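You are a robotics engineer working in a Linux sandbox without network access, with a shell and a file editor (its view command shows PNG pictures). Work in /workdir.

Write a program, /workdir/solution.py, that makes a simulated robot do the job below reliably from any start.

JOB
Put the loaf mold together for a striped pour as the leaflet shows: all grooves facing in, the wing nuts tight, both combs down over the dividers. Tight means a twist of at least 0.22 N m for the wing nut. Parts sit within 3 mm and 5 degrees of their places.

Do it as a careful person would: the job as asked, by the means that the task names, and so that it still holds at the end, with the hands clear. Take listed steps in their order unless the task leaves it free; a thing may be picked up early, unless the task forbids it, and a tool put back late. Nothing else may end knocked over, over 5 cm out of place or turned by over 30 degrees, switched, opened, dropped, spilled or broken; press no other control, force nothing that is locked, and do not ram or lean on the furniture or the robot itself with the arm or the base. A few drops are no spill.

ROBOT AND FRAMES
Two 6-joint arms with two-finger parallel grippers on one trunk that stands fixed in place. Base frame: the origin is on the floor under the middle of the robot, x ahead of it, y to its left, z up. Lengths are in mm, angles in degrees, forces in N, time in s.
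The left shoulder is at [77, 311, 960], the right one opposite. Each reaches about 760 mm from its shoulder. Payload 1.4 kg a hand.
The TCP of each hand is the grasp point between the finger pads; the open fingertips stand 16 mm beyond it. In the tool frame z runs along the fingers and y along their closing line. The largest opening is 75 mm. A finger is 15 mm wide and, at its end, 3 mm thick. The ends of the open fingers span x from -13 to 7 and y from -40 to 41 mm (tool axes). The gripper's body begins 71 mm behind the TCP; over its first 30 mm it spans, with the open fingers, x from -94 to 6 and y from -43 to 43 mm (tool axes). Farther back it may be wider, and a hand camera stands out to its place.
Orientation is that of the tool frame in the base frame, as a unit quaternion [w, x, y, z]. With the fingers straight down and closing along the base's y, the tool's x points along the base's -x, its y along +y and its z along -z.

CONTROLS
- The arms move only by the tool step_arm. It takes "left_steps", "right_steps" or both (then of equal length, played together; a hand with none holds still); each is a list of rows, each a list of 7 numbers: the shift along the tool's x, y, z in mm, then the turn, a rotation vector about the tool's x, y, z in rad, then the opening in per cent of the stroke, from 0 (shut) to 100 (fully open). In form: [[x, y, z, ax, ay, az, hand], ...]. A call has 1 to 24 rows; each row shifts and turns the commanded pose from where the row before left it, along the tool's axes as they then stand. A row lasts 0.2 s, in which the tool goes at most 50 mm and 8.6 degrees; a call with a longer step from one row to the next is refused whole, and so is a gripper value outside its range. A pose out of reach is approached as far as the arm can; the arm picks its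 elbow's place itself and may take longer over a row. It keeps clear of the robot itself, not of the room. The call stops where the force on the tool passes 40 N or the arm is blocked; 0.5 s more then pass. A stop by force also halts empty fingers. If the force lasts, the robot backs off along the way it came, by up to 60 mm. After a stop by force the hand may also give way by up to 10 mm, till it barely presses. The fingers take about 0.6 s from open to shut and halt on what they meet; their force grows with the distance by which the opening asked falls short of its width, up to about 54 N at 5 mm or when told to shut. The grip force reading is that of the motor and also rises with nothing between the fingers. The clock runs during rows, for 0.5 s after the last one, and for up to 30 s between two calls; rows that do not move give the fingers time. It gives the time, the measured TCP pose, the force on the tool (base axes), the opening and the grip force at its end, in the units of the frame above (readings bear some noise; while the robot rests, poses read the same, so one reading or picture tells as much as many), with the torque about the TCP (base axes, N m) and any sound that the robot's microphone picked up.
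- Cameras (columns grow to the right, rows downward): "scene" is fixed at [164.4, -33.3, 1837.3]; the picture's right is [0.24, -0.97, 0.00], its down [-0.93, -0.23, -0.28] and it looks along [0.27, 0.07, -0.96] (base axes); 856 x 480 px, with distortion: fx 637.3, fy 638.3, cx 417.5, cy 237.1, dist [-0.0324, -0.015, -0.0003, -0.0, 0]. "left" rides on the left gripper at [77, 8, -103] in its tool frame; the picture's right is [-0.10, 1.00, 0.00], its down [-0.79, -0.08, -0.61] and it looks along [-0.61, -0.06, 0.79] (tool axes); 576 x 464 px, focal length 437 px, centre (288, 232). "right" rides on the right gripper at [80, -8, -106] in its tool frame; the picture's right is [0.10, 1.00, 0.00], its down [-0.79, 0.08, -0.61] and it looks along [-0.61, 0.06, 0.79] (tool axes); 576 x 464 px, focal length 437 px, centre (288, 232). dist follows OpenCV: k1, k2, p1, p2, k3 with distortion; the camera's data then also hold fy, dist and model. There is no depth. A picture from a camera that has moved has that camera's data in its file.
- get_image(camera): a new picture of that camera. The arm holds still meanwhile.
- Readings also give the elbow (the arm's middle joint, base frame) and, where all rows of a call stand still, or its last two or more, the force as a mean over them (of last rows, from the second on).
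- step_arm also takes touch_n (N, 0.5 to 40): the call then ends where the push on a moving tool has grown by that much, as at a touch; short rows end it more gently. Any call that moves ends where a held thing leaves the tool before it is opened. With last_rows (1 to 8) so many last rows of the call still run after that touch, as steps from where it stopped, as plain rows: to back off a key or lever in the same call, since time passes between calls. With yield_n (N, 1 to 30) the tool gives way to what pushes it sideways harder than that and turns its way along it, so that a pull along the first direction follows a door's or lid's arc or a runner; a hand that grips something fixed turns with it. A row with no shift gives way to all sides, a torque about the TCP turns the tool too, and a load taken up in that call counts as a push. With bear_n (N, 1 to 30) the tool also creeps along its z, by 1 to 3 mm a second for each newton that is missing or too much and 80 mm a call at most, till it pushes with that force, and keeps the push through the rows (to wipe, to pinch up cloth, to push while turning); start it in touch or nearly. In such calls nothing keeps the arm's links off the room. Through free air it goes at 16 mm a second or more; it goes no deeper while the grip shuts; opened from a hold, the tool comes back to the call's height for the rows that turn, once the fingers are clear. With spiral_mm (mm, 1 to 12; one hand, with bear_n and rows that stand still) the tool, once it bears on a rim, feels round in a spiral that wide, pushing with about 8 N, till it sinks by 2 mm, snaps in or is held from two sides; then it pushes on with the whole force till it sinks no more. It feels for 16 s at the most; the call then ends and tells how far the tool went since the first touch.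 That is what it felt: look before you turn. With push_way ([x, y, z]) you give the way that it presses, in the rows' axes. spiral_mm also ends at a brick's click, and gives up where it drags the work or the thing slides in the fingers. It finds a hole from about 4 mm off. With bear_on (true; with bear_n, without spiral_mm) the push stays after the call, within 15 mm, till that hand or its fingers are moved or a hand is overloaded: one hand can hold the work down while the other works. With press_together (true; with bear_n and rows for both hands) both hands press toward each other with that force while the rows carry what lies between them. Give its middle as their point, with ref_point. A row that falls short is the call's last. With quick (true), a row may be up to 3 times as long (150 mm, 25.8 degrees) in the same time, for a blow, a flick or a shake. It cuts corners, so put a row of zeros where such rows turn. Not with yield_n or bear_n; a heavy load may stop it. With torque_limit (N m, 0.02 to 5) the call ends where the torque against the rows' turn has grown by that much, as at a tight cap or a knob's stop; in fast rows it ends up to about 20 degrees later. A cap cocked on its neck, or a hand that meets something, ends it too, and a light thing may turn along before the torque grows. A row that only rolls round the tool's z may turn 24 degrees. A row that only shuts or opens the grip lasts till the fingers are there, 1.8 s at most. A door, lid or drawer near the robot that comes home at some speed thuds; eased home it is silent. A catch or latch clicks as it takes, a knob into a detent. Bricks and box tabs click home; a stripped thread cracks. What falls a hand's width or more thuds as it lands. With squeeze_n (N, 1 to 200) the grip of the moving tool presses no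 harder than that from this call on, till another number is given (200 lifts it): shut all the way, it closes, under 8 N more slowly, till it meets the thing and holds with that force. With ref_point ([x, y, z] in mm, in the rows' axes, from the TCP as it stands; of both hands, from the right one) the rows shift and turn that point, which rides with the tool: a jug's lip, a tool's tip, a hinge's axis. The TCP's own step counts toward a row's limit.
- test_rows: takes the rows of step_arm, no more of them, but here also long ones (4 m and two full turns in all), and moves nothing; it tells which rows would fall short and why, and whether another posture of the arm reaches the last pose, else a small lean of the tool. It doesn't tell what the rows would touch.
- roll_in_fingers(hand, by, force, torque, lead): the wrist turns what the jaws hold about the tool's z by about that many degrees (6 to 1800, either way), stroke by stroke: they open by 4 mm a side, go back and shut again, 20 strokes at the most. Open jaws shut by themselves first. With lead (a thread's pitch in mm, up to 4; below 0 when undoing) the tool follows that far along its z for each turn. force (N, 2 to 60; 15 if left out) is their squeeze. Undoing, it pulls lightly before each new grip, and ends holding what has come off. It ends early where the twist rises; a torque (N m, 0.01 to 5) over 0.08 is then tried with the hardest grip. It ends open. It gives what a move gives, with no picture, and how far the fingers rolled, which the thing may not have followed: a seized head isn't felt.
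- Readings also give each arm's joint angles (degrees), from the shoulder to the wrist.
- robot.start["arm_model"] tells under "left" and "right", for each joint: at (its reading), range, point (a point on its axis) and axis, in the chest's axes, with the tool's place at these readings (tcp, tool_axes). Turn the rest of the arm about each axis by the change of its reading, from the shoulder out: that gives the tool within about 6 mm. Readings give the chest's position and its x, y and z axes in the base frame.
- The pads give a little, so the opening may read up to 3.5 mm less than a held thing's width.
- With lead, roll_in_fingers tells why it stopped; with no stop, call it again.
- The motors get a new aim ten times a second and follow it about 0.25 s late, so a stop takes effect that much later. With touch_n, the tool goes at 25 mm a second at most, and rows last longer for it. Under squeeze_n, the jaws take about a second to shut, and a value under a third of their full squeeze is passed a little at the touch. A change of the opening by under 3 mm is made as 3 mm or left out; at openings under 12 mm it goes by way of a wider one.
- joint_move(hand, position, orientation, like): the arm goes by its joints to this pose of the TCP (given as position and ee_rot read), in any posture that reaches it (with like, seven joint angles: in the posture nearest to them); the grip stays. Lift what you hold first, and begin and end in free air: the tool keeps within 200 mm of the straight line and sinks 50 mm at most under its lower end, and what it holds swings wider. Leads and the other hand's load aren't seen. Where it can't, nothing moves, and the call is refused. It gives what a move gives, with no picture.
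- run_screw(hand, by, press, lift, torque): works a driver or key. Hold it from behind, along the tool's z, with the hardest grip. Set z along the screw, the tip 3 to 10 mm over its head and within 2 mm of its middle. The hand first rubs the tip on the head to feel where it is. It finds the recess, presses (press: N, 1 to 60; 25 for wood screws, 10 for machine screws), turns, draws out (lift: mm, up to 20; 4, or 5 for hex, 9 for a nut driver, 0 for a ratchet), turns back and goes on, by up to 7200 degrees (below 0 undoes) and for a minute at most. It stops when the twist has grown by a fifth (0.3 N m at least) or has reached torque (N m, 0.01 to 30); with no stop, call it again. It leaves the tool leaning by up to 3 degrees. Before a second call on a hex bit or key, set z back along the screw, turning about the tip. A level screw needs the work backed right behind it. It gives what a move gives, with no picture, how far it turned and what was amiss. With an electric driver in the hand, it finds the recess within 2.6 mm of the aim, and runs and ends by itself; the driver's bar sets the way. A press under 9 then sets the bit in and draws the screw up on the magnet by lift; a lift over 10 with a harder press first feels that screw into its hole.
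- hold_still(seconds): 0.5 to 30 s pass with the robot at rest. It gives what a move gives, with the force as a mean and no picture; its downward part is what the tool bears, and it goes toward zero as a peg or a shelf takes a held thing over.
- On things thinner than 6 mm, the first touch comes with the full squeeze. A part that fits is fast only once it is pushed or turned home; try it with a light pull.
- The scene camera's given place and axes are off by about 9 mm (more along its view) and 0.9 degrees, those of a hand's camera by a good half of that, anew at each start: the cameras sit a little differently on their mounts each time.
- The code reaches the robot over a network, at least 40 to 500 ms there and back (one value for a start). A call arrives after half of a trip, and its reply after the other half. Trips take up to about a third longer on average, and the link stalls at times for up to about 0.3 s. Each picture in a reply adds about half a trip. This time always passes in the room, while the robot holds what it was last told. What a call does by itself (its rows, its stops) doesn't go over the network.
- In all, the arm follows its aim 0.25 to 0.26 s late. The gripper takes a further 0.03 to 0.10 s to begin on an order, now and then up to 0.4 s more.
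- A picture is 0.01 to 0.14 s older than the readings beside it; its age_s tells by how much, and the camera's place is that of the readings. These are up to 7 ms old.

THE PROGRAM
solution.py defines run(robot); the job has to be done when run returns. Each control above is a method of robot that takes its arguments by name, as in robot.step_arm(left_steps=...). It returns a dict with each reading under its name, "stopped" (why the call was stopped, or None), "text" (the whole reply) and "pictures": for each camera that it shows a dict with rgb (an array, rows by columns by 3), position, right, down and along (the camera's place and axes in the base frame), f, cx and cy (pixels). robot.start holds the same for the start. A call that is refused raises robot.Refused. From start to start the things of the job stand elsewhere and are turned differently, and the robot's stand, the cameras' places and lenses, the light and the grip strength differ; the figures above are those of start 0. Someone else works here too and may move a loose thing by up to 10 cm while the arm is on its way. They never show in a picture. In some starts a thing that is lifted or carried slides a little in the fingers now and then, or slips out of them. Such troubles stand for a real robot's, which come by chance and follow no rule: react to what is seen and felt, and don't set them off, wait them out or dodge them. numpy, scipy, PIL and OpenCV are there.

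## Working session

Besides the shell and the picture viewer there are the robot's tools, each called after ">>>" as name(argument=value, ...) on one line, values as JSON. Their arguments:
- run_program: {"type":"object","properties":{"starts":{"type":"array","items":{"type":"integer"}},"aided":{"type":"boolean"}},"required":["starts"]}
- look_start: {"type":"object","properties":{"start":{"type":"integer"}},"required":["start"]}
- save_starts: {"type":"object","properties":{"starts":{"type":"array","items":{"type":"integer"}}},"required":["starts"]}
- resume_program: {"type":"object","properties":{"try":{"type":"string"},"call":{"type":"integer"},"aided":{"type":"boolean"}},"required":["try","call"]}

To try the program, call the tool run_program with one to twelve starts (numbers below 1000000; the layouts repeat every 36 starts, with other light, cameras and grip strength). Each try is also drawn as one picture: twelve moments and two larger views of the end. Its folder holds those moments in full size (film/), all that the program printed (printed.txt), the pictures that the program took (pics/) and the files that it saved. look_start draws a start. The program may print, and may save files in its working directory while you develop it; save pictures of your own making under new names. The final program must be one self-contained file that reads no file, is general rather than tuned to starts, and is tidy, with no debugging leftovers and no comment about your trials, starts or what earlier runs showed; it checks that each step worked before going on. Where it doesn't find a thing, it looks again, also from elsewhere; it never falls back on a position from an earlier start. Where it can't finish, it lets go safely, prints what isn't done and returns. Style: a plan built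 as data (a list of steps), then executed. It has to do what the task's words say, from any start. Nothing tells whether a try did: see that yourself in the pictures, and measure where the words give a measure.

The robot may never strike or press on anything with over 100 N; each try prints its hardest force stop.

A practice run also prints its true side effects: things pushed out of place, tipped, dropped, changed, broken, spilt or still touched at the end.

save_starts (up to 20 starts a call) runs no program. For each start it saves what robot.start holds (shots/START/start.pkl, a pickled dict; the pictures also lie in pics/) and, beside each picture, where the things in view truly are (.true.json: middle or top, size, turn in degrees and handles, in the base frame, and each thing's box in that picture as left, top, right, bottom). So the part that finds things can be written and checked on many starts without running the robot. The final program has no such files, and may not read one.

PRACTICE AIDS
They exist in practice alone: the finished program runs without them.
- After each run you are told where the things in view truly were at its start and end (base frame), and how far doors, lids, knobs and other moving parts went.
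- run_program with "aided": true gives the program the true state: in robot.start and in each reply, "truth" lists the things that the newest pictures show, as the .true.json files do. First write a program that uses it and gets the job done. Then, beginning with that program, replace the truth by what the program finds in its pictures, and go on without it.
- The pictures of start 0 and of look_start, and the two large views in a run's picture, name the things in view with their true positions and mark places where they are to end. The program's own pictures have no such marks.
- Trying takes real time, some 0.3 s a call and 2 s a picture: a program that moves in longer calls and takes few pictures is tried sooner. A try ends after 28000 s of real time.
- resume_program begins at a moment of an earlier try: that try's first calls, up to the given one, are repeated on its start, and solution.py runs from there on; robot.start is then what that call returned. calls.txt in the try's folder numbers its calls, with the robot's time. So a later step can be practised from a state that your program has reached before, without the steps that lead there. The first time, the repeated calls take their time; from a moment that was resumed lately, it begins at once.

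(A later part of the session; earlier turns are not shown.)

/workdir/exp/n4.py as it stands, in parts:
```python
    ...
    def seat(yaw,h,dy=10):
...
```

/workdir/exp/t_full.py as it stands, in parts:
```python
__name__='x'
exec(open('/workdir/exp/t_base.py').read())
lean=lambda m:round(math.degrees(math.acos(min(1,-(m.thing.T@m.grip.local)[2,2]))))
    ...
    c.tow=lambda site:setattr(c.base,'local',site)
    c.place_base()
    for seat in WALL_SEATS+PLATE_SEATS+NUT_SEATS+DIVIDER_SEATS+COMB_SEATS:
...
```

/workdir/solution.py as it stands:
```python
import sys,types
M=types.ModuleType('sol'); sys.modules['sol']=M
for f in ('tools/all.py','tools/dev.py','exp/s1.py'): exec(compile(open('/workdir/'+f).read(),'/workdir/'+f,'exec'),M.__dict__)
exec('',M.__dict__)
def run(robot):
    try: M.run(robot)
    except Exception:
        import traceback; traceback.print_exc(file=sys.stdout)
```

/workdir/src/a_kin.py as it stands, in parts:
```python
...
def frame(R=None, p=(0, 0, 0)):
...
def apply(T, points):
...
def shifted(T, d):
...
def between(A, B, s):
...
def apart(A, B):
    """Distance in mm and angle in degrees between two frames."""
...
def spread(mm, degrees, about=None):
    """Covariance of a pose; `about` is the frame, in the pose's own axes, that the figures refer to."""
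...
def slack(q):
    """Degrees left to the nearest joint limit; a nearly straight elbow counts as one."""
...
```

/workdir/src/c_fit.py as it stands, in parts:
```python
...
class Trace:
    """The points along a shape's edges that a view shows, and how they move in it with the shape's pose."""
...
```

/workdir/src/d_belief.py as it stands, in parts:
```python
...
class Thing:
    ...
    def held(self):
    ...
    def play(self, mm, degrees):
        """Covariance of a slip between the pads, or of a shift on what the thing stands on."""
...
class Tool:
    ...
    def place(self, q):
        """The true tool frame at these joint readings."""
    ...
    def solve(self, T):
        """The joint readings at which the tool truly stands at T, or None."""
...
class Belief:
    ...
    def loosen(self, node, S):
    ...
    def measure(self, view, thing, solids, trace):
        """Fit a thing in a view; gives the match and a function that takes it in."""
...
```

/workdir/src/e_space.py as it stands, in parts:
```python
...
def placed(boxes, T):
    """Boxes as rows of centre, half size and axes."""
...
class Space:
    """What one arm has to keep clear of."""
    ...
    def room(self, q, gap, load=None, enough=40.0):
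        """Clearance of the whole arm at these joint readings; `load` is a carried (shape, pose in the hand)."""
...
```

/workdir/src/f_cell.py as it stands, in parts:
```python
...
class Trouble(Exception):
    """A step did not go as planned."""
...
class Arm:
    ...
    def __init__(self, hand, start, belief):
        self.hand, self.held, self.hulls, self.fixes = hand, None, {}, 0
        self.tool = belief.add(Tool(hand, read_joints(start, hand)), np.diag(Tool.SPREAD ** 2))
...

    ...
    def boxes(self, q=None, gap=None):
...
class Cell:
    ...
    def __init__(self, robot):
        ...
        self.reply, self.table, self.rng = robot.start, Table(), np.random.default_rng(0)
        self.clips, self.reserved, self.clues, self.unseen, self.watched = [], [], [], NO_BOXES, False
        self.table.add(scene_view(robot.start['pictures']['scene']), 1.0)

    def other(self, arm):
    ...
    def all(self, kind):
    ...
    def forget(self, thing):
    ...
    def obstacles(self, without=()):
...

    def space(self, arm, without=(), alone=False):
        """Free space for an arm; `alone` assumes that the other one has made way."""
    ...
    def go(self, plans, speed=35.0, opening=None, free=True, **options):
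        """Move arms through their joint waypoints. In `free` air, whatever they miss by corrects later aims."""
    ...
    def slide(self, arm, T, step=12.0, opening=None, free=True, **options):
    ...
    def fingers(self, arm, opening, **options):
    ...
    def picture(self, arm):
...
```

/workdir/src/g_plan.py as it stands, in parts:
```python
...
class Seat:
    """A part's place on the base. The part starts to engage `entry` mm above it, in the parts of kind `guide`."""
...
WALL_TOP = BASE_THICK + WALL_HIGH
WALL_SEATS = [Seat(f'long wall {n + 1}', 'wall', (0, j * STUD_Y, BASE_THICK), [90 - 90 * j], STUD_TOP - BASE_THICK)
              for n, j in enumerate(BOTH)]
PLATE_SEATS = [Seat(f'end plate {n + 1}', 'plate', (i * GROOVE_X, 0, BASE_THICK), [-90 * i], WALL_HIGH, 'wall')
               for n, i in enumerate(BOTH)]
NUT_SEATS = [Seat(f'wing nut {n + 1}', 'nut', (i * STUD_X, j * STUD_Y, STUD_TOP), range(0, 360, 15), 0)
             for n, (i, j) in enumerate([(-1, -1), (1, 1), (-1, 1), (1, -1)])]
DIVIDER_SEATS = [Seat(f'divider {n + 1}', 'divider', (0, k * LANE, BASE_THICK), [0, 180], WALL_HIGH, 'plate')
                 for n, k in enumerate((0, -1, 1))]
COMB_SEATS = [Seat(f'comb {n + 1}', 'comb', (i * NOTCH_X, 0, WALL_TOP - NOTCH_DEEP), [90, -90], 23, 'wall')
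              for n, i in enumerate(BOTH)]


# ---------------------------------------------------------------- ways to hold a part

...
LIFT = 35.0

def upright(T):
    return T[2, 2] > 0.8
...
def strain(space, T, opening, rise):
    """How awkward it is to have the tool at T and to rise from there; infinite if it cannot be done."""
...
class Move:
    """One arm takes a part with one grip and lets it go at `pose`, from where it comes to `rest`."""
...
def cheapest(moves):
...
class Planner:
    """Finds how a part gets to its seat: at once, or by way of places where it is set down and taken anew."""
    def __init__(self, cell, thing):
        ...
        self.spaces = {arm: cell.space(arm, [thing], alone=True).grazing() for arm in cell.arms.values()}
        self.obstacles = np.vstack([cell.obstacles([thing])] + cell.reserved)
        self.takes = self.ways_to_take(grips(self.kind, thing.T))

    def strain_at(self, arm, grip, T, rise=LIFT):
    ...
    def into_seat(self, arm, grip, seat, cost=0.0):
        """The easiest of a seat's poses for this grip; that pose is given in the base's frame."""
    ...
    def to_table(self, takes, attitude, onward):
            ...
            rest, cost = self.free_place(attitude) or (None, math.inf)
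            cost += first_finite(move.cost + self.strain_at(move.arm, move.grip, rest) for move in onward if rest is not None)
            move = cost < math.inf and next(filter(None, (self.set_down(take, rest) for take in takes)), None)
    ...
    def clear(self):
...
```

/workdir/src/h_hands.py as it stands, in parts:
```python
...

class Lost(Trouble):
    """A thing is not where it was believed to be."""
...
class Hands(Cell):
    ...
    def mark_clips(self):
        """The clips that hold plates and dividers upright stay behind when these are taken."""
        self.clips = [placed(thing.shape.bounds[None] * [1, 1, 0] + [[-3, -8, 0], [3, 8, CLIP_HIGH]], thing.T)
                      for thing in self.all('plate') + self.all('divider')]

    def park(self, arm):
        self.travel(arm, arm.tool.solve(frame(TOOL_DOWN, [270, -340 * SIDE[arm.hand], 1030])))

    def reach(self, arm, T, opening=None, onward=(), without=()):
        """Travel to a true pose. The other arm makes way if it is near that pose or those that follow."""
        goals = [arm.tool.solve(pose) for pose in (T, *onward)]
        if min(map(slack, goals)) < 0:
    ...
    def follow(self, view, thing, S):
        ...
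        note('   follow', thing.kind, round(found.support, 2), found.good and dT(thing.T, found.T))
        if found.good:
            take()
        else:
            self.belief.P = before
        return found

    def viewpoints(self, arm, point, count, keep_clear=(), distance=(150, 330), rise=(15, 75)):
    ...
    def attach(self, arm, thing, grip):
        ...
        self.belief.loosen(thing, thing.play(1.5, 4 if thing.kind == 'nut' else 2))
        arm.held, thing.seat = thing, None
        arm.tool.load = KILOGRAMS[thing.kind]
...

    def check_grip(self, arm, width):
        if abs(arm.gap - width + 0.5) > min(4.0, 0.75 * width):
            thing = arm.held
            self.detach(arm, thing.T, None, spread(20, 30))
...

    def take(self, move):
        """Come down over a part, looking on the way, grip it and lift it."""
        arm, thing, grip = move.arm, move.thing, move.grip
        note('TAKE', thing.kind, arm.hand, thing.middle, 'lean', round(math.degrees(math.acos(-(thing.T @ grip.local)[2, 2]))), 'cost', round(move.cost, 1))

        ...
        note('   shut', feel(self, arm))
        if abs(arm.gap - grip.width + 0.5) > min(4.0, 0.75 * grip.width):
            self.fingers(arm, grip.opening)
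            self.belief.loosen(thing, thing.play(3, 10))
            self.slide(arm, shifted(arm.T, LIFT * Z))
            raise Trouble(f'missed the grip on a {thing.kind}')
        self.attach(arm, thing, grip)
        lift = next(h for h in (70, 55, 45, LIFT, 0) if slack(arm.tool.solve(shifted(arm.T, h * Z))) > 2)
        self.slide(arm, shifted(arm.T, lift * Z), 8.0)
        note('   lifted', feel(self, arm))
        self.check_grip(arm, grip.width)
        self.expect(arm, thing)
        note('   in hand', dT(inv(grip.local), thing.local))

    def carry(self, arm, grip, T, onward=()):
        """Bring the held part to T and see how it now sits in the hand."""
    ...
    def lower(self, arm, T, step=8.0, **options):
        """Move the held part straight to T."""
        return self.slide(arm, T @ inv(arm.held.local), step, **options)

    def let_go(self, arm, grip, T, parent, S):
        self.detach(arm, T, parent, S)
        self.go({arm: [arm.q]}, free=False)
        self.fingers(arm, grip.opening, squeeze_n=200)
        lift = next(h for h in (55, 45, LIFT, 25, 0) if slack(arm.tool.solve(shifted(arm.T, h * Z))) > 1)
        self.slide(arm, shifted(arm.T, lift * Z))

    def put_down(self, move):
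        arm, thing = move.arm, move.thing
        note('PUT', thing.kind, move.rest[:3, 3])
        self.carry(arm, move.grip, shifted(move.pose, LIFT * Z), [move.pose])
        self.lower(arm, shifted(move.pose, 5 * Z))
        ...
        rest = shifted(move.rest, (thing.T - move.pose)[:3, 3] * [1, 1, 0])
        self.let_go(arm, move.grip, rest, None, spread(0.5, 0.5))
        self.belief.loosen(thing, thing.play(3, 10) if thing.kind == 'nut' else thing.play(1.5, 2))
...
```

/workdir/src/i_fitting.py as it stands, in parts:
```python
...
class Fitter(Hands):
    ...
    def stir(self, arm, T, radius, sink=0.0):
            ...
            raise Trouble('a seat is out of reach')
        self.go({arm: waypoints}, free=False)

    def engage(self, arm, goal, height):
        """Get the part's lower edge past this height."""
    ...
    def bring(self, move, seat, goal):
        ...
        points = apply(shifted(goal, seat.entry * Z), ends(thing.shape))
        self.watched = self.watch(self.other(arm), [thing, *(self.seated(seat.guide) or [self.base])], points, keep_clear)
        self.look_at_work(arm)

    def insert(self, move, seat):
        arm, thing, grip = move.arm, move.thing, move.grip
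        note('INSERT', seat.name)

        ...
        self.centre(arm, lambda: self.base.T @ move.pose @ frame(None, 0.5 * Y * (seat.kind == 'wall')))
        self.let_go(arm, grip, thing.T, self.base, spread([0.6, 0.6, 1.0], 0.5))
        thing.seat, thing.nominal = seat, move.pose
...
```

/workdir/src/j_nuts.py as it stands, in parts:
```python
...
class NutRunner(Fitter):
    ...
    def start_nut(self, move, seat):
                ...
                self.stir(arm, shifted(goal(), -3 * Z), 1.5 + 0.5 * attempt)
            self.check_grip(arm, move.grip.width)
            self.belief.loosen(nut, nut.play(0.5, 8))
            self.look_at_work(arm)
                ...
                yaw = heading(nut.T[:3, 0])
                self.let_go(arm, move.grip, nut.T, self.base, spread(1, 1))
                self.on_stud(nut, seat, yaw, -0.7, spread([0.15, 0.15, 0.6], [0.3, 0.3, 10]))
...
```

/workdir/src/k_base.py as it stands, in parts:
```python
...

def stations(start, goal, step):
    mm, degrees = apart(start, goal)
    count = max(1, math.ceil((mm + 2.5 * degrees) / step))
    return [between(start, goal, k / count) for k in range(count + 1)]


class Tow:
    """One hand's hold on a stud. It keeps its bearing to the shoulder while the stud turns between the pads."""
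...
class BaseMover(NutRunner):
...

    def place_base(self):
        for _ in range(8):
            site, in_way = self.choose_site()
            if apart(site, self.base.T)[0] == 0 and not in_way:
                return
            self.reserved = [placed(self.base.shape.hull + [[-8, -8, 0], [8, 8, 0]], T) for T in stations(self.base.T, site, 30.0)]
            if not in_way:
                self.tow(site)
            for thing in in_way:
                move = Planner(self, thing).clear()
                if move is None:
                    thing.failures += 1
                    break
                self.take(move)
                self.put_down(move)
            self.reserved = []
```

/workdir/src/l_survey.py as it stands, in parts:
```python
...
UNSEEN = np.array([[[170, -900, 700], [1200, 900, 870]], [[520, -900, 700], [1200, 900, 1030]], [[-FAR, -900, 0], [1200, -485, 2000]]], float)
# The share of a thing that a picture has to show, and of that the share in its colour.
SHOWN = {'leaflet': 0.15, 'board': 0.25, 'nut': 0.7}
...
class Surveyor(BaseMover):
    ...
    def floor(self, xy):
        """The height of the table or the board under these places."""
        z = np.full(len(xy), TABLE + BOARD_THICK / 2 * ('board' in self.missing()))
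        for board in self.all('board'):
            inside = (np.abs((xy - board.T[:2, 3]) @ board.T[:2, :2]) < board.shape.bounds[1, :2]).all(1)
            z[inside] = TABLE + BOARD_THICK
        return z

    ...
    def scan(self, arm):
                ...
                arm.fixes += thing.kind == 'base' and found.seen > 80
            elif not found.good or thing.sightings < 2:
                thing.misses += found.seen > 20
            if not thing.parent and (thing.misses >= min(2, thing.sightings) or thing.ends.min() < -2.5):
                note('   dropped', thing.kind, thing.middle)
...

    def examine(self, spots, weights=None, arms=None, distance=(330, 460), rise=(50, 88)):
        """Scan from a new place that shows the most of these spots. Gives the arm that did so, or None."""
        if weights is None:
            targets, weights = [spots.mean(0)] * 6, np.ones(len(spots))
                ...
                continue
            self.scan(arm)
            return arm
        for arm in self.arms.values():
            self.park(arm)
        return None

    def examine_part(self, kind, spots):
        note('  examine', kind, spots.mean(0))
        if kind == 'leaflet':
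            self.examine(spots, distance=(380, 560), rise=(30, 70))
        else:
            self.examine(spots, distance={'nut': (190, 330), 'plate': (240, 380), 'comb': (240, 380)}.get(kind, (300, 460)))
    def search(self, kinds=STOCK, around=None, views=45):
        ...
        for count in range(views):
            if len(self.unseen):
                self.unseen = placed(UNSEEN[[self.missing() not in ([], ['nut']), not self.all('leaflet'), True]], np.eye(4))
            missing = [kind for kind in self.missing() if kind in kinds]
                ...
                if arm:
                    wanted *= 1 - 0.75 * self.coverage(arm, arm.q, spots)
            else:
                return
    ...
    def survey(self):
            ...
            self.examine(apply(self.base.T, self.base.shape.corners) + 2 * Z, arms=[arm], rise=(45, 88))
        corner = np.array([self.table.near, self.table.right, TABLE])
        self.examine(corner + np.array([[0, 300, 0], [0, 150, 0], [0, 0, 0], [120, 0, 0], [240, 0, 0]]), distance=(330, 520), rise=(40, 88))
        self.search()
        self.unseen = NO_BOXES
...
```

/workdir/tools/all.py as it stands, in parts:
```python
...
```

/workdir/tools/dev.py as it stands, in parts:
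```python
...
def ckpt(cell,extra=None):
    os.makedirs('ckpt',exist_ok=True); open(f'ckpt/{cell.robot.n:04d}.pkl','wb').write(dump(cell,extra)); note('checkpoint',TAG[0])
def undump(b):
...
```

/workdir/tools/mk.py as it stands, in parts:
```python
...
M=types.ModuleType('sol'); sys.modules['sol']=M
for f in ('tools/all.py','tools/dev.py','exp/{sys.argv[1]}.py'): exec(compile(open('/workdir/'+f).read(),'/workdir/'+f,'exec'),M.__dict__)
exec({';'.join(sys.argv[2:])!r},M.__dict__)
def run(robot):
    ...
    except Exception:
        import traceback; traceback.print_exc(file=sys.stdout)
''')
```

```bash
cd /workdir; cat > /tmp/p.py <<'E'
exec(open('/workdir/tools/sub.py').read())
f='src/g_plan.py'
sub(f,"COMB_SEATS = [Seat(f'comb {n + 1}', 'comb', (i * NOTCH_X, 0, WALL_TOP - NOTCH_DEEP), [90, -90], 23, 'wall')\n              for n, i in enumerate(BOTH)]\n",
"""COMB_SEATS = [Seat(f'comb {n + 1}', 'comb', (i * NOTCH_X, 0, WALL_TOP - NOTCH_DEEP), [90, -90], 23, 'wall')
              for n, i in enumerate(BOTH)]
SEATS = WALL_SEATS + PLATE_SEATS + NUT_SEATS + DIVIDER_SEATS + COMB_SEATS
MOLD = np.array([[[-127, -74, 0], [127, 74, 112]]], float)
""")
sub(f,"        self.obstacles = np.vstack([cell.obstacles([thing])] + cell.reserved)\n","""        mold = placed(MOLD, cell.base.T if cell.site is None else cell.site)
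        self.later = {arm: Space(arm, np.vstack([space.obstacles, mold])) for arm, space in self.spaces.items()}
        self.obstacles = np.vstack([cell.obstacles([thing]), mold] + cell.swept())
""")
sub(f,"first_finite(move.cost + self.strain_at(move.arm, move.grip, rest) for move in onward if rest is not None)","first_finite(move.cost + strain(self.later[move.arm], rest @ move.grip.local, move.grip.opening, LIFT)\n                                 for move in onward if rest is not None)")
sub(f,"def upright(T):",'''def stations(start, goal, step):
    mm, degrees = apart(start, goal)
    count = max(1, math.ceil((mm + 2.5 * degrees) / step))
    return [between(start, goal, k / count) for k in range(count + 1)]


def upright(T):''')
f='src/k_base.py'
sub(f,'''def stations(start, goal, step):
    mm, degrees = apart(start, goal)
    count = max(1, math.ceil((mm + 2.5 * degrees) / step))
    return [between(start, goal, k / count) for k in range(count + 1)]


''','')
s=open('/workdir/'+f).read(); a=s.index("    def place_base(self):")
open('/workdir/'+f,'w').write(s[:a]+'''    def place_base(self):
        for _ in range(8):
            self.site, in_way = self.choose_site()
            if apart(self.site, self.base.T)[0] == 0 and not in_way:
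                break
            if not in_way:
                self.tow(self.site)
            for thing in in_way:
                move = Planner(self, thing).clear()
                if move is None:
                    thing.failures += 1
                    break
                self.shift(move)
        self.site = None
''')
f='src/f_cell.py'
sub(f,"self.clips, self.reserved, self.clues, self.unseen, self.watched = [], [], [], NO_BOXES, False","self.clips, self.clues, self.unseen, self.site, self.watched = [], [], NO_BOXES, None, False")
sub(f,"    def space(self, arm","""    def swept(self):
        \"\"\"The room that the base needs on its way to its site.\"\"\"
        way = [] if self.site is None else stations(self.base.T, self.site, 30.0)
        return [placed(self.base.shape.hull + [[-8, -8, 0], [8, 8, 0]], T) for T in way]

    def space(self, arm""")
sub(f,"self.hand, self.held, self.hulls, self.fixes = hand, None, {}, 0","self.hand, self.held, self.grip, self.hulls, self.fixes = hand, None, None, {}, 0")
sub(f,"            if found.good:\n                take()\n            matches[thing] = found","            if found.good:\n                take()\n                thing.misses = 0\n            elif found.seen > 25 and found.support < 0.4:\n                thing.misses += 1\n            matches[thing] = found")
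f='src/h_hands.py'
sub(f,'''        self.clips = [placed(thing.shape.bounds[None] * [1, 1, 0] + [[-3, -8, 0], [3, 8, CLIP_HIGH]], thing.T)
                      for thing in self.all('plate') + self.all('divider')]
''','''        self.clips = [placed(thing.shape.bounds[None] * [1, 1, 0] + [[-3, -8, 0], [3, 8, CLIP_HIGH]], thing.T)
                      for thing in self.all('plate') + self.all('divider')]

    def rise(self, arm, height, step=12.0):
        """Go straight up by this much, or as far as the arm can."""
        lift = next(h for h in [*np.arange(height, 0, -10), 0] if not h or slack(arm.tool.solve(shifted(arm.T, h * Z))) > 2)
        if lift:
            self.slide(arm, shifted(arm.T, lift * Z), step)
''')
sub(f,"arm.held, thing.seat = thing, None","arm.held, arm.grip, thing.seat = thing, grip, None")
sub(f,'''    def check_grip(self, arm, width):
        if abs(arm.gap - width + 0.5) > min(4.0, 0.75 * width):
''','''    def check_grip(self, arm):
        if not holds(arm.gap, arm.grip.width):
''')
sub(f,"class Lost(Trouble):",'''def holds(gap, width):
    return abs(gap - width + 0.5) < min(4.0, 0.75 * width)


class Lost(Trouble):''')
sub(f,'''    def take(self, move):
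        """Come down over a part, looking on the way, grip it and lift it."""
        arm, thing, grip = move.arm, move.thing, move.grip
''','''    def grasp(self, arm, thing, grip):
        """Come down over a part, looking on the way, and grip it."""
        thing.failures += 1
''')
sub(f,", 'cost', round(move.cost, 1))",")")
sub(f,"if abs(arm.gap - grip.width + 0.5) > min(4.0, 0.75 * grip.width):","if not holds(arm.gap, grip.width):")
sub(f,'''            self.slide(arm, shifted(arm.T, LIFT * Z))
            raise Trouble(f'missed the grip on a {thing.kind}')
        self.attach(arm, thing, grip)
        lift = next(h for h in (70, 55, 45, LIFT, 0) if slack(arm.tool.solve(shifted(arm.T, h * Z))) > 2)
        self.slide(arm, shifted(arm.T, lift * Z), 8.0)
        note('   lifted', feel(self, arm))
        self.check_grip(arm, grip.width)
        self.expect(arm, thing)
        note('   in hand', dT(inv(grip.local), thing.local))

    def carry(self, arm, grip, T, onward=()):''','''            self.rise(arm, LIFT)
            raise Trouble(f'missed the grip on a {thing.kind}')
        self.attach(arm, thing, grip)
        thing.failures -= 1

    def take(self, move):
        arm, thing = move.arm, move.thing
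        self.grasp(arm, thing, move.grip)
        self.rise(arm, 45 if thing.kind == 'nut' else 55, 8.0)
        note('   lifted', feel(self, arm))
        self.check_grip(arm)
        self.expect(arm, thing)
        note('   in hand', dT(inv(move.grip.local), thing.local))

    def carry(self, arm, T, onward=()):''')
sub(f,"self.check_grip(arm, grip.width)\n        self.belief.loosen","self.check_grip(arm)\n        self.belief.loosen")
sub(f,'''        return self.slide(arm, T @ inv(arm.held.local), step, **options)

    def let_go(self, arm, grip, T, parent, S):''','''        stopped = self.slide(arm, T @ inv(arm.held.local), step, **options)
        self.check_grip(arm)
        return stopped

    def let_go(self, arm, T, parent, S):''')
sub(f,'''        self.fingers(arm, grip.opening, squeeze_n=200)
        lift = next(h for h in (55, 45, LIFT, 25, 0) if slack(arm.tool.solve(shifted(arm.T, h * Z))) > 1)
        self.slide(arm, shifted(arm.T, lift * Z))
''','''        self.fingers(arm, arm.grip.opening, squeeze_n=200)
        self.rise(arm, 55)
''')
sub(f,"self.carry(arm, move.grip, shifted","self.carry(arm, shifted")
sub(f,"self.let_go(arm, move.grip, rest,","self.let_go(arm, rest,")
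open('/workdir/'+f,'a').write('''
    def shift(self, move):
        self.take(move)
        self.put_down(move)
''')
f='src/i_fitting.py'
sub(f,"self.carry(arm, move.grip, shifted","self.carry(arm, shifted")
sub(f,"self.let_go(arm, grip, thing.T","self.let_go(arm, thing.T")
sub(f,"arm, thing, grip = move.arm, move.thing, move.grip\n        note('INSERT'","arm, thing = move.arm, move.thing\n        note('INSERT'")
sub(f,"        self.go({arm: waypoints}, free=False)\n","        self.go({arm: waypoints}, free=False)\n        self.check_grip(arm)\n")
sub(f,"points, keep_clear)\n        self.look_at_work(arm)\n","""points, keep_clear)
        self.belief.loosen(self.base, self.base.play(0.5, 0.2))
        seen = [self.expect(eye, self.base, thing) for eye in ((self.other(arm), arm) if self.watched else (arm,))]
        if not any(self.base in things for things in seen):
            raise Lost(self.base)
""")
f='src/j_nuts.py'
sub(f,"            self.check_grip(arm, move.grip.width)\n","")
sub(f,"self.let_go(arm, move.grip, nut.T","self.let_go(arm, nut.T")
f='src/l_survey.py'
sub(f,"            elif not found.good or thing.sightings < 2:\n                thing.misses += found.seen > 20\n","            elif found.seen > 20 and thing.sightings < 2:\n                thing.misses += 1\n")
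sub(f,'''        """The height of the table or the board under these places."""
        z = np.full(len(xy), TABLE + BOARD_THICK / 2 * ('board' in self.missing()))
        for board in self.all('board'):
            inside = (np.abs((xy - board.T[:2, 3]) @ board.T[:2, :2]) < board.shape.bounds[1, :2]).all(1)
            z[inside] = TABLE + BOARD_THICK
''','''        """The height of the table, the board or the base under these places."""
        z = np.full(len(xy), TABLE + BOARD_THICK / 2 * ('board' in self.missing()))
        for slab in self.all('board') + self.all('base'):
            x, y, height = slab.shape.boxes[0, 1]
            z[(np.abs((xy - slab.T[:2, 3]) @ slab.T[:2, :2]) < [x, y]).all(1)] = TABLE + height
''')
sub(f,'''        corner = np.array([self.table.near, self.table.right, TABLE])
        self.examine(corner + np.array([[0, 300, 0], [0, 150, 0], [0, 0, 0], [120, 0, 0], [240, 0, 0]]), distance=(330, 520), rise=(40, 88))
''','''        for edge in TABLE_EDGES:
            self.examine(edge, distance=(330, 520), rise=(40, 88))
''')
sub(f,"# The share of a thing that a picture","# The strips in which the table's right and near edges are looked for.\nTABLE_EDGES = np.array([[350, -590, TABLE], [260, -150, TABLE]])[:, None] + CUBE * np.array([[60, 90, 0], [70, 90, 0]])[:, None]\n# The share of a thing that a picture")
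sub(f,"            if len(self.unseen):\n","            if len(self.unseen):\n")
open('/workdir/src/z_job.py','w').write('''

# ---------------------------------------------------------------- the job

ATTEMPTS = 7
TOLERANCE = 2.4


class Job(Surveyor):
    """The steps of the plan, and getting back on track when one of them goes wrong."""

    def occupant(self, seat):
        return next((thing for thing in self.things if thing.seat is seat), None)

    def loose(self, kind):
        return [thing for thing in self.all(kind) if not thing.parent]

    def stand_nuts(self):
        """Stand up the nuts that can be reached now, clear of where the mold is going to be."""
        self.site = self.choose_site()[0]
        for nut in self.loose('nut') * 2:
            move = not upright(nut.T) and nut.failures < 3 and Planner(self, nut).clear()
            if move:
                self.shift(move)
        self.site = None

    def fit(self, seat):
        for _ in range(5):
            if self.occupant(seat):
                return
            holder = next((arm for arm in self.arms.values() if arm.held), None)
            planners = [Planner(self, thing) for thing in ([holder.held] if holder else self.loose(seat.kind))]
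            if holder:
                move = planners[0].into_seat(holder, holder.grip, seat)
            else:
                move = cheapest(planner.direct(seat) for planner in planners)
                if move:
                    self.take(move)
            if move:
                (self.start_nut if seat.kind == 'nut' else self.insert)(move, seat)
            elif holder:
                self.set_aside(holder)
            else:
                move = cheapest(planner.regrip(seat) for planner in planners) or cheapest(planner.fetch() for planner in planners)
                if move is None:
                    raise Trouble(f'no {seat.kind} can be taken hold of')
                self.shift(move)
        if not self.occupant(seat):
            raise Trouble(f'no {seat.kind} can be brought to its place')

    def set_aside(self, arm):
        """Put down what the arm holds at a free place."""
        thing = arm.held
        planner, take = Planner(self, thing), Move(0.0, arm, thing, arm.grip, thing.T)
        attitude = np.eye(3) if thing.kind == 'nut' or arm.grip.local[2, 2] < -0.25 else thing.T[:3, :3]
        move = planner.to_table([take], attitude, [take]) or planner.to_table([take], thing.T[:3, :3], [take])
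        if move is None:
            raise Trouble(f'no place to put a {thing.kind} down')
        self.put_down(move)

    def errors(self):
        """By how many millimetres each fitted part is off its place."""
        return {thing: apart(thing.local @ frame(None, thing.shape.middle), thing.nominal @ frame(None, thing.shape.middle))[0]
                for thing in self.things if thing.seat and thing.kind != 'nut'}

    def check(self):
        """Look at the finished mold from several sides."""
        for thing in self.errors():
            self.belief.loosen(thing, spread(0.7, 0.3))
        for arm in list(self.arms.values()) * 2:
            self.park(self.other(arm))
            self.examine(apply(self.base.T, MOLD[0, 1] * (CUBE * [1, 1, 0] + Z)), arms=[arm], distance=(250, 380), rise=(45, 88))
        note('ERRORS', {t.seat.name: round(e, 1) for t, e in self.errors().items()})

    def withdraw(self):
        for arm in self.arms.values():
            self.back_off(arm)
        for arm in self.arms.values():
            self.park(arm)

    def back_off(self, arm):
        """Get the hand, and what it holds, out into free air."""
        self.go({arm: [arm.q]}, free=False)
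        if not arm.held and arm.opening < arm.gap + 3:
            self.fingers(arm, min(STROKE, arm.gap + 14), squeeze_n=200)
        for _ in range(4):
            if self.space(arm).room(arm.q, arm.gap, arm.load) > 12:
                break
            self.rise(arm, 30, 8.0)

    def recover(self, trouble):
        """Back off, and find again whatever is not where it was believed to be."""
        lost = [thing for thing in self.things if thing.misses >= 3 and not thing.parent]
        if isinstance(trouble, Lost) and trouble.thing in self.things and trouble.thing not in lost:
            lost.append(trouble.thing)
        if trouble is None and not lost:
            return
        note('RECOVER', trouble, [thing.kind for thing in lost])
        for arm in self.arms.values():
            self.back_off(arm)
            if arm.held:
                self.check_grip(arm)
        around = lost[0].middle if lost else None
        for thing in lost:
            if thing.kind == 'base':
                self.relocate_base()
            else:
                self.forget(thing)
        if self.all('base') and not len(self.unseen):
            self.search(around=around)

    def relocate_base(self):
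        """Find the base, with all that is on it, within a hand's width of where it was."""
        base, start = self.base, self.base.T
        guesses = [shifted(start, (x, y, 0)) for x in range(-90, 91, 45) for y in range(-90, 91, 45)]
        for _ in range(5):
            arm = self.move_to_see(apply(start, base.shape.corners * [1.3, 1.6, 0]), distance=(380, 480), rise=(55, 88))
            view, fits = self.picture(arm), []
            for T in guesses:
                self.belief.put(base, T, None, first_doubt('base', T, 2.5))
                solids = self.solids(base)
                trace = Trace(view, base.shape, T, solids)
                if trace.seen > 30:
                    fits.append((T, self.belief.measure(view, base, solids, trace)[0]))
            fits = [fit for fit in fits if fit[1].support > 0.8 and fit[1].seen > 50]
            T, found = max(fits, key=lambda fit: fit[1].seen * (fit[1].support - 0.6), default=(start, None))
            self.belief.put(base, T, None, first_doubt('base', T, 15 if found else 0.3))
            if found:
                solids = self.solids(base)
                self.belief.measure(view, base, solids, Trace(view, base.shape, found.T, solids))[1]()
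                return
        raise Lost(base)

    def attempt(self, action, *arguments):
        """Carry out one step of the plan. Gives None, or the trouble that could not be overcome."""
        trouble = None
        for _ in range(ATTEMPTS):
            try:
                self.recover(trouble)
                return action(self, *arguments)
            except (Trouble, self.robot.Refused) as error:
                trouble = error
                note('TROUBLE', error)
        return trouble

    def give_up(self):
        for arm in self.arms.values():
            if arm.held and self.attempt(lambda job: arm.held and job.set_aside(arm)):
                self.fingers(arm, STROKE)
        self.attempt(Job.withdraw)


PLAN = [('find the parts', Job.survey),
        ('stand up the wing nuts', Job.stand_nuts),
        ('draw the base within reach', Job.place_base),
        ('stand up the remaining wing nuts', Job.stand_nuts),
        *[(f'fit {seat.name}', Job.fit, seat) for seat in WALL_SEATS + PLATE_SEATS],
        *[step for seat in NUT_SEATS for step in ((f'start {seat.name}', Job.fit, seat), (f'tighten {seat.name}', Job.tighten, seat))],
        *[(f'fit {seat.name}', Job.fit, seat) for seat in DIVIDER_SEATS + COMB_SEATS],
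        ('check the mold', Job.check),
        ('take the hands away', Job.withdraw)]


def run(robot):
    job = Job(robot)
    for index, (_, action, *arguments) in enumerate(PLAN):
        trouble = job.attempt(action, *arguments)
        if trouble:
            job.give_up()
            print(f'Stopped because {trouble}. Not done: ' + ', '.join(step[0] for step in PLAN[index:]))
            return
    print('The mold is together.')
''')
sub(f,'''    def examine(self, spots, weights=None, arms=None, distance=(330, 460), rise=(50, 88)):
        """Scan from a new place that shows the most of these spots. Gives the arm that did so, or None."""
''','''    def move_to_see(self, spots, weights=None, arms=None, distance=(330, 460), rise=(50, 88)):
        """Take a free hand to a new place that shows the most of these spots. Gives its arm."""
''')
sub(f,'''            self.scan(arm)
            return arm
        for arm in self.arms.values():
            self.park(arm)
        return None
''','''            return arm
        for arm in self.arms.values():
            self.park(arm)
        return min((arm for arm in arms or self.arms.values()), key=lambda arm: (bool(arm.held), np.linalg.norm(arm.T[:3, 3] - spots.mean(0))))

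    def examine(self, spots, weights=None, **choice):
        arm = self.move_to_see(spots, weights, **choice)
        self.scan(arm)
        return arm
''')
sub(f,"                if arm:\n                    wanted *=","                wanted *=")
open('/workdir/exp/j1.py','w').write('''FROM=None; STOP=None
def run(robot):
    t0=time.process_time()
    if FROM: job,first=restore(robot,*FROM)
    else: job=Job(Spy(robot)); CELL[:]=[job]; first=0
    for index,(name,action,*arguments) in list(enumerate(PLAN))[first or 0:STOP]:
        TAG[0]=name; ckpt(job,index); note('STEP',index,name,'cpu',round(time.process_time()-t0))
        trouble=job.attempt(action,*arguments)
        if index==0: note('REPORT',report(job,start_no()))
        if trouble:
            print('STOPPED at',name,trouble); note('STOPPED',name,trouble); return
    note('DONE')
''')
sub('tools/dev.py',"note('checkpoint',TAG[0])","")
sub('tools/mk.py',"import traceback; traceback.print_exc(file=sys.stdout)","import traceback; s=traceback.format_exc(); open('notes.txt','a').write(s); print('CRASH',s[-160:])")
E
python /tmp/p.py; sed -i 's/c.take=lambda m:out.append(.clear:.+m.thing.kind+show(m))/c.take=lambda m:out.append(m.thing.kind[0]+show(m))/; s/^    c.place_base()/    c.stand_nuts(); out.append("|"); c.place_base(); out.append("|"); c.stand_nuts(); out.append("|")/' exp/t_full.py; export OMP_NUM_THREADS=1; (python exp/t_full.py '[1,7,17]' > /tmp/a.txt 2>&1 &  python exp/t_full.py '[9,21,24]' > /tmp/b.txt 2>&1; wait); cat /tmp/a.txt /tmp/b.txt | cut -c1-420
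```

```text
1 [370. -63.] 0 nr23(17) nr0(13) nr24(11) nr16(12) nr28(14) nl28(13) nr16(13) | | | Wl8(10)>l12(4) Wl24(4) Pl4(7) Pl12(11)>r36(6) Nr8(4) Nr4(4) Nl8(4) Nr12(4) Dr12(4) Dr4(5) Dr8(5) Cr16(5) Cr16(5) 12s
7 [360. -10.] 0 nr4(11) nr4(10) nr0(10) nr13(14) nr28(14) nr32(13) nr32(15) nr44(14) | | | Wl12(3) Wl20(4) Pl4(9)>l8(3) Pl28(5) Nr8(4) Nr4(4) Nr24(5) Nr12(4) Dr12(4) Dr8(5) Dr12(5) Cr16(5) Cr16(5) 13s
17 [360. -20.] 0 nr23(15) nr11(12) nr32(12) nr8(11) nr44(14) nr16(13) nr16(13) | | | Wl12(4) Wl20(4) Pl4(8)>l4(4) Pl32(5) Nr8(4) Nr4(4) Nr24(5) Nr0(4) Dr12(3) Dr8(5) Dr12(5) Cr16(5) Cr12(5) 15s
9 [350. 116.] 0 nr28(11) nl34(15) nr8(10) nl28(13) nr28(13) nl28(14) nr28(13) | | | Wl4(9)>l4(4) Wl12(4) Pl4(8)>l8(4) Pl12(3) Nl4(4) Nr12(5) Nl20(5) Nr4(4) Dr24(5) Dr24(6) Dr28(6) Cr32(8) Cr20(6) 15s
21 [390. 122.] 3 nr16(12) nr12(11) nr44(14) nr16(12) nr36(14) | | | Wl16(4) Wl44(18)>r36(6) Pl12(4) Pl28(10)>l8(3) Nr24(5) Nr32(6) Nr8(4) Nr8(12)>l20(6) Dr32(5) Dr36(7) Dr32(7) Cr28(7) Cr40(10) 10s
24 [370. 145.] 0 nr4(10) nl32(14) nr4(10) nr36(13) nr24(13) | | | Wl8(3) Wl12(4) Pl4(8)>l8(4) Pl12(3) Nl8(4) Nr20(6) Nr16(12)>l28(6) NFAIL[225. 111. 748.] Dl20(4) Dr32(6) Dl28(6) Cr8(10)>l16(5) Cr28(7) 15s
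```

```bash
cd /workdir; python tools/mk.py j1
```

```text
(no output)
```

>>> run_program(starts=[39,41,42,46,53,62])

```text
start 39: the program ran to its end; ended at 2623 s after 1377 calls; force stops 0; side effects: none; picture: runs/028_start39/film.png
truly, at the start (base frame, mm): mold base middle [465.0, -25.0, 789.0], turned -91.0 degrees; long wall middle [458.0, 498.0, 780.0], turned -48.0 degrees; grooved end plate middle [542.0, 283.0, 783.0], turned -94.0 degrees; long wall middle [427.0, 356.0, 783.0], turned -173.0 degrees; grooved end plate middle [413.0, 292.0, 783.0], turned -94.0 degrees; divider middle [478.0, -223.0, 790.0], turned 4.0 degrees; divider middle [481.0, -262.0, 790.0], turned 4.0 degrees; divider middle [484.0, -302.0, 790.0], turned 4.0 degrees; spacer comb middle [503.0, -358.0, 767.0], turned -86.0 degrees; spacer comb middle [506.0, -403.0, 767.0], turned -86.0 degrees; wing nut middle [624.0, -45.0, 747.0], turned -71.0 degrees; wing nut middle [295.0, -153.0, 747.0], turned 34.0 degrees; wing nut middle [387.0, -494.0, 747.0], turned 165.0 degrees; wing nut middle [481.0, -491.0, 747.0], turned -152.0 degrees; mold wall board middle [481.0, 333.0, 750.0], turned -94.0 degrees; mold divider board middle [460.0, -321.0, 754.0], turned -86.0 degrees
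truly, at the end (base frame, mm): mold base middle [365.0, 15.0, 789.0], turned -91.0 degrees; long wall middle [426.0, 14.0, 796.0], turned -91.0 degrees; grooved end plate middle [365.0, 122.0, 796.0], turned 89.0 degrees; long wall middle [303.0, 15.0, 796.0], turned 89.0 degrees; grooved end plate middle [363.0, -93.0, 796.0], turned -91.0 degrees; divider middle [339.0, 16.0, 803.0], turned 90.0 degrees; divider middle [389.0, 15.0, 803.0], turned 89.0 degrees; divider middle [364.0, 15.0, 803.0], turned 89.0 degrees; spacer comb middle [364.0, -19.0, 842.0], turned -90.0 degrees; spacer comb middle [364.0, 48.0, 842.0], turned -91.0 degrees; wing nut middle [302.0, -62.0, 840.0], turned -50.0 degrees; wing nut middle [427.0, 92.0, 840.0], turned -50.0 degrees; wing nut middle [424.0, -64.0, 840.0], turned -35.0 degrees; wing nut middle [305.0, 94.0, 840.0], turned 42.0 degrees; mold divider board middle [460.0, -321.0, 754.0], turned -86.0 degrees; mold wall board middle [481.0, 333.0, 750.0], turned -94.0 degrees

start 41: the program ran to its end; ended at 2502 s after 1347 calls; force stops 0; side effects: none; picture: runs/028_start41/film.png
truly, at the start (base frame, mm): mold base middle [514.0, 127.0, 789.0], turned -81.0 degrees; long wall middle [443.0, 553.0, 783.0], turned 173.0 degrees; grooved end plate middle [550.0, 416.0, 783.0], turned -85.0 degrees; long wall middle [478.0, 483.0, 783.0], turned 5.0 degrees; grooved end plate middle [420.0, 404.0, 783.0], turned -85.0 degrees; divider middle [512.0, -65.0, 790.0], turned -1.0 degrees; divider middle [512.0, -105.0, 790.0], turned -1.0 degrees; divider middle [511.0, -145.0, 790.0], turned -1.0 degrees; spacer comb middle [525.0, -202.0, 767.0], turned -91.0 degrees; spacer comb middle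 [524.0, -247.0, 767.0], turned -91.0 degrees; wing nut middle [367.0, 99.0, 747.0], turned -127.0 degrees; wing nut middle [322.0, -256.0, 747.0], turned -81.0 degrees; wing nut middle [471.0, -318.0, 747.0], turned -79.0 degrees; wing nut middle [298.0, -122.0, 747.0], turned -122.0 degrees; mold divider board middle [486.0, -161.0, 754.0], turned -91.0 degrees; mold wall board middle [481.0, 455.0, 750.0], turned -85.0 degrees
truly, at the end (base frame, mm): mold base middle [360.0, 146.0, 789.0], turned -88.0 degrees; long wall middle [300.0, 143.0, 796.0], turned 92.0 degrees; grooved end plate middle [358.0, 253.0, 796.0], turned 92.0 degrees; long wall middle [422.0, 147.0, 796.0], turned -88.0 degrees; grooved end plate middle [364.0, 39.0, 796.0], turned -88.0 degrees; divider middle [335.0, 146.0, 803.0], turned 92.0 degrees; divider middle [385.0, 148.0, 803.0], turned 92.0 degrees; divider middle [360.0, 147.0, 803.0], turned 92.0 degrees; spacer comb middle [359.0, 179.0, 842.0], turned -88.0 degrees; spacer comb middle [362.0, 113.0, 842.0], turned -88.0 degrees; wing nut middle [424.0, 70.0, 840.0], turned 149.0 degrees; wing nut middle [302.0, 66.0, 840.0], turned -19.0 degrees; wing nut middle [297.0, 222.0, 840.0], turned 122.0 degrees; wing nut middle [419.0, 226.0, 840.0], turned -34.0 degrees; mold wall board middle [481.0, 455.0, 750.0], turned -85.0 degrees; mold divider board middle [486.0, -161.0, 754.0], turned -91.0 degrees

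start 42: the program ran to its end; ended at 1175 s after 625 calls; force stops 0; side effects: mo nut is still touched; picture: runs/028_start42/film.png
truly, at the start (base frame, mm): mold base middle [434.0, 97.0, 789.0], turned -15.0 degrees; long wall middle [385.0, 650.0, 775.0], turned -30.0 degrees; grooved end plate middle [494.0, 383.0, 783.0], turned -91.0 degrees; long wall middle [431.0, 458.0, 783.0], turned -1.0 degrees; grooved end plate middle [365.0, 386.0, 783.0], turned -91.0 degrees; divider middle [456.0, -63.0, 790.0], turned 0.0 degrees; divider middle [456.0, -103.0, 790.0], turned 0.0 degrees; divider middle [456.0, -143.0, 790.0], turned 0.0 degrees; spacer comb middle [471.0, -200.0, 767.0], turned -90.0 degrees; spacer comb middle [471.0, -245.0, 767.0], turned -90.0 degrees; wing nut middle [274.0, 267.0, 747.0], turned -12.0 degrees; wing nut middle [272.0, -76.0, 746.0], turned 158.0 degrees; wing nut middle [366.0, -349.0, 747.0], turned -144.0 degrees; wing nut middle [523.0, -320.0, 747.0], turned 158.0 degrees; mold divider board middle [431.0, -160.0, 754.0], turned -90.0 degrees; mold wall board middle [431.0, 430.0, 750.0], turned -91.0 degrees
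truly, at the end (base frame, mm): mold base middle [386.0, 163.0, 789.0], turned -13.0 degrees; long wall middle [372.0, 104.0, 796.0], turned 167.0 degrees; grooved end plate middle [281.0, 187.0, 796.0], turned 167.0 degrees; long wall middle [399.0, 223.0, 796.0], turned -13.0 degrees; grooved end plate middle [490.0, 140.0, 796.0], turned -13.0 degrees; divider middle [456.0, -63.0, 790.0], turned 0.0 degrees; divider middle [456.0, -103.0, 790.0], turned 0.0 degrees; divider middle [456.0, -143.0, 790.0], turned 0.0 degrees; wing nut middle [476.0, 205.0, 840.0], turned -150.0 degrees; wing nut middle [272.0, -76.0, 746.0], turned 158.0 degrees; wing nut middle [345.0, -222.0, 757.0], turned -177.0 degrees; wing nut middle [296.0, 119.0, 854.0], turned 79.0 degrees; mold wall board middle [431.0, 429.0, 750.0], turned -91.0 degrees; mold divider board middle [431.0, -160.0, 754.0], turned -90.0 degrees; loaf mold leaflet middle [727.0, 145.0, 873.0], turned -95.0 degrees
STOPPED at start wing nut 2 a place is out of reach

start 46: the program ran to its end; ended at 1625 s after 955 calls; force stops 0; side effects: none; picture: runs/028_start46/film.png
truly, at the start (base frame, mm): mold base middle [545.0, 28.0, 789.0], turned -92.0 degrees; long wall middle [456.0, 225.0, 783.0], turned -174.0 degrees; grooved end plate middle [543.0, 302.0, 783.0], turned -87.0 degrees; long wall middle [475.0, 371.0, 783.0], turned 3.0 degrees; grooved end plate middle [414.0, 295.0, 783.0], turned -87.0 degrees; divider middle [507.0, -167.0, 790.0], turned -6.0 degrees; divider middle [504.0, -207.0, 790.0], turned -6.0 degrees; divider middle [500.0, -247.0, 790.0], turned -6.0 degrees; spacer comb middle [509.0, -305.0, 767.0], turned -96.0 degrees; spacer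 comb middle [504.0, -350.0, 767.0], turned -96.0 degrees; wing nut middle [362.0, 96.0, 747.0], turned 23.0 degrees; wing nut middle [391.0, -358.0, 755.0], turned 114.0 degrees; wing nut middle [373.0, 6.0, 747.0], turned 143.0 degrees; wing nut middle [331.0, -37.0, 747.0], turned -101.0 degrees; mold wall board middle [476.0, 343.0, 750.0], turned -87.0 degrees; mold divider board middle [473.0, -261.0, 754.0], turned -96.0 degrees
truly, at the end (base frame, mm): mold base middle [358.0, 32.0, 789.0], turned -94.0 degrees; long wall middle [297.0, 36.0, 796.0], turned 86.0 degrees; grooved end plate middle [365.0, 139.0, 796.0], turned 87.0 degrees; long wall middle [420.0, 28.0, 796.0], turned -94.0 degrees; grooved end plate middle [352.0, -75.0, 796.0], turned -93.0 degrees; divider middle [507.0, -167.0, 790.0], turned -6.0 degrees; divider middle [503.0, -207.0, 790.0], turned -6.0 degrees; divider middle [499.0, -247.0, 790.0], turned -6.0 degrees; spacer comb middle [509.0, -305.0, 767.0], turned -96.0 degrees; spacer comb middle [504.0, -350.0, 767.0], turned -96.0 degrees; wing nut middle [414.0, -50.0, 840.0], turned 159.0 degrees; wing nut middle [318.0, -464.0, 746.0], turned 99.0 degrees; wing nut middle [302.0, 114.0, 840.0], turned -36.0 degrees; wing nut middle [292.0, -42.0, 840.0], turned 124.0 degrees; mold divider board middle [473.0, -261.0, 754.0], turned -96.0 degrees; mold wall board middle [476.0, 343.0, 750.0], turned -87.0 degrees
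STOPPED at start wing nut 4 no nut can be taken hold of

start 53: the program ran to its end; ended at 1305 s after 779 calls; force stops 0; side effects: none; picture: runs/028_start53/film.png
truly, at the start (base frame, mm): mold base middle [413.0, -24.0, 789.0], turned -96.0 degrees; long wall middle [482.0, 480.0, 775.0], turned 152.0 degrees; grooved end plate middle [444.0, 220.0, 783.0], turned -94.0 degrees; long wall middle [384.0, 297.0, 783.0], turned -4.0 degrees; grooved end plate middle [314.0, 228.0, 783.0], turned -94.0 degrees; divider middle [401.0, -213.0, 790.0], turned 1.0 degrees; divider middle [401.0, -253.0, 790.0], turned 1.0 degrees; divider middle [402.0, -293.0, 790.0], turned 1.0 degrees; spacer comb middle [417.0, -349.0, 767.0], turned -89.0 degrees; spacer comb middle [418.0, -394.0, 767.0], turned -89.0 degrees; wing nut middle [190.0, -269.0, 747.0], turned -93.0 degrees; wing nut middle [233.0, 24.0, 747.0], turned -138.0 degrees; wing nut middle [196.0, -114.0, 747.0], turned 142.0 degrees; wing nut middle [309.0, -427.0, 755.0], turned -89.0 degrees; mold wall board middle [382.0, 269.0, 750.0], turned -94.0 degrees; mold divider board middle [377.0, -310.0, 754.0], turned -89.0 degrees
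truly, at the end (base frame, mm): mold base middle [369.0, -21.0, 789.0], turned -90.0 degrees; long wall middle [308.0, -22.0, 796.0], turned 90.0 degrees; grooved end plate middle [369.0, -128.0, 796.0], turned -89.0 degrees; long wall middle [429.0, -20.0, 796.0], turned -90.0 degrees; grooved end plate middle [369.0, 86.0, 796.0], turned 91.0 degrees; divider middle [401.0, -213.0, 790.0], turned 1.0 degrees; divider middle [401.0, -253.0, 790.0], turned 1.0 degrees; divider middle [402.0, -293.0, 790.0], turned 1.0 degrees; wing nut middle [190.0, -269.0, 747.0], turned -93.0 degrees; wing nut middle [196.0, -114.0, 747.0], turned 142.0 degrees; wing nut middle [430.0, -99.0, 840.0], turned 158.0 degrees; loaf mold leaflet middle [653.0, -43.0, 873.0], turned -90.0 degrees; mold divider board middle [377.0, -310.0, 754.0], turned -89.0 degrees; mold wall board middle [382.0, 269.0, 750.0], turned -94.0 degrees
STOPPED at start wing nut 2 no nut can be taken hold of

start 62: the program ran to its end; ended at 1110 s after 539 calls; force stops 0; side effects: none; picture: runs/028_start62/film.png
truly, at the start (base frame, mm): mold base middle [581.0, -12.0, 789.0], turned 88.0 degrees; long wall middle [559.0, 440.0, 780.0], turned -163.0 degrees; grooved end plate middle [596.0, 245.0, 783.0], turned -90.0 degrees; long wall middle [552.0, 323.0, 783.0], turned -4.0 degrees; grooved end plate middle [466.0, 245.0, 783.0], turned -90.0 degrees; divider middle [556.0, -213.0, 790.0], turned 0.0 degrees; divider middle [556.0, -253.0, 790.0], turned 0.0 degrees; divider middle [556.0, -293.0, 790.0], turned 0.0 degrees; spacer comb middle [571.0, -350.0, 767.0], turned -90.0 degrees; spacer comb middle [571.0, -395.0, 767.0], turned -90.0 degrees; wing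 nut middle [400.0, -167.0, 747.0], turned -168.0 degrees; wing nut middle [402.0, -66.0, 747.0], turned 172.0 degrees; wing nut middle [403.0, -493.0, 747.0], turned -169.0 degrees; wing nut middle [396.0, -272.0, 755.0], turned -141.0 degrees; mold divider board middle [531.0, -310.0, 754.0], turned -90.0 degrees; mold wall board middle [531.0, 290.0, 750.0], turned -90.0 degrees
truly, at the end (base frame, mm): mold base middle [398.0, 12.0, 789.0], turned 89.0 degrees; long wall middle [337.0, 13.0, 796.0], turned 89.0 degrees; grooved end plate middle [397.0, -96.0, 796.0], turned -91.0 degrees; long wall middle [459.0, 10.0, 796.0], turned -91.0 degrees; grooved end plate middle [439.0, 191.0, 754.0], turned -104.0 degrees; divider middle [556.0, -213.0, 790.0], turned 0.0 degrees; divider middle [556.0, -253.0, 790.0], turned 0.0 degrees; divider middle [556.0, -293.0, 790.0], turned 0.0 degrees; spacer comb middle [571.0, -350.0, 767.0], turned -90.0 degrees; spacer comb middle [571.0, -395.0, 767.0], turned -90.0 degrees; wing nut middle [413.0, -369.0, 757.0], turned 20.0 degrees; wing nut middle [394.0, -261.0, 753.0], turned -156.0 degrees; mold divider board middle [531.0, -310.0, 754.0], turned -90.0 degrees; mold wall board middle [531.0, 290.0, 750.0], turned -90.0 degrees
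STOPPED at fit end plate 2 no plate can be taken hold of
```

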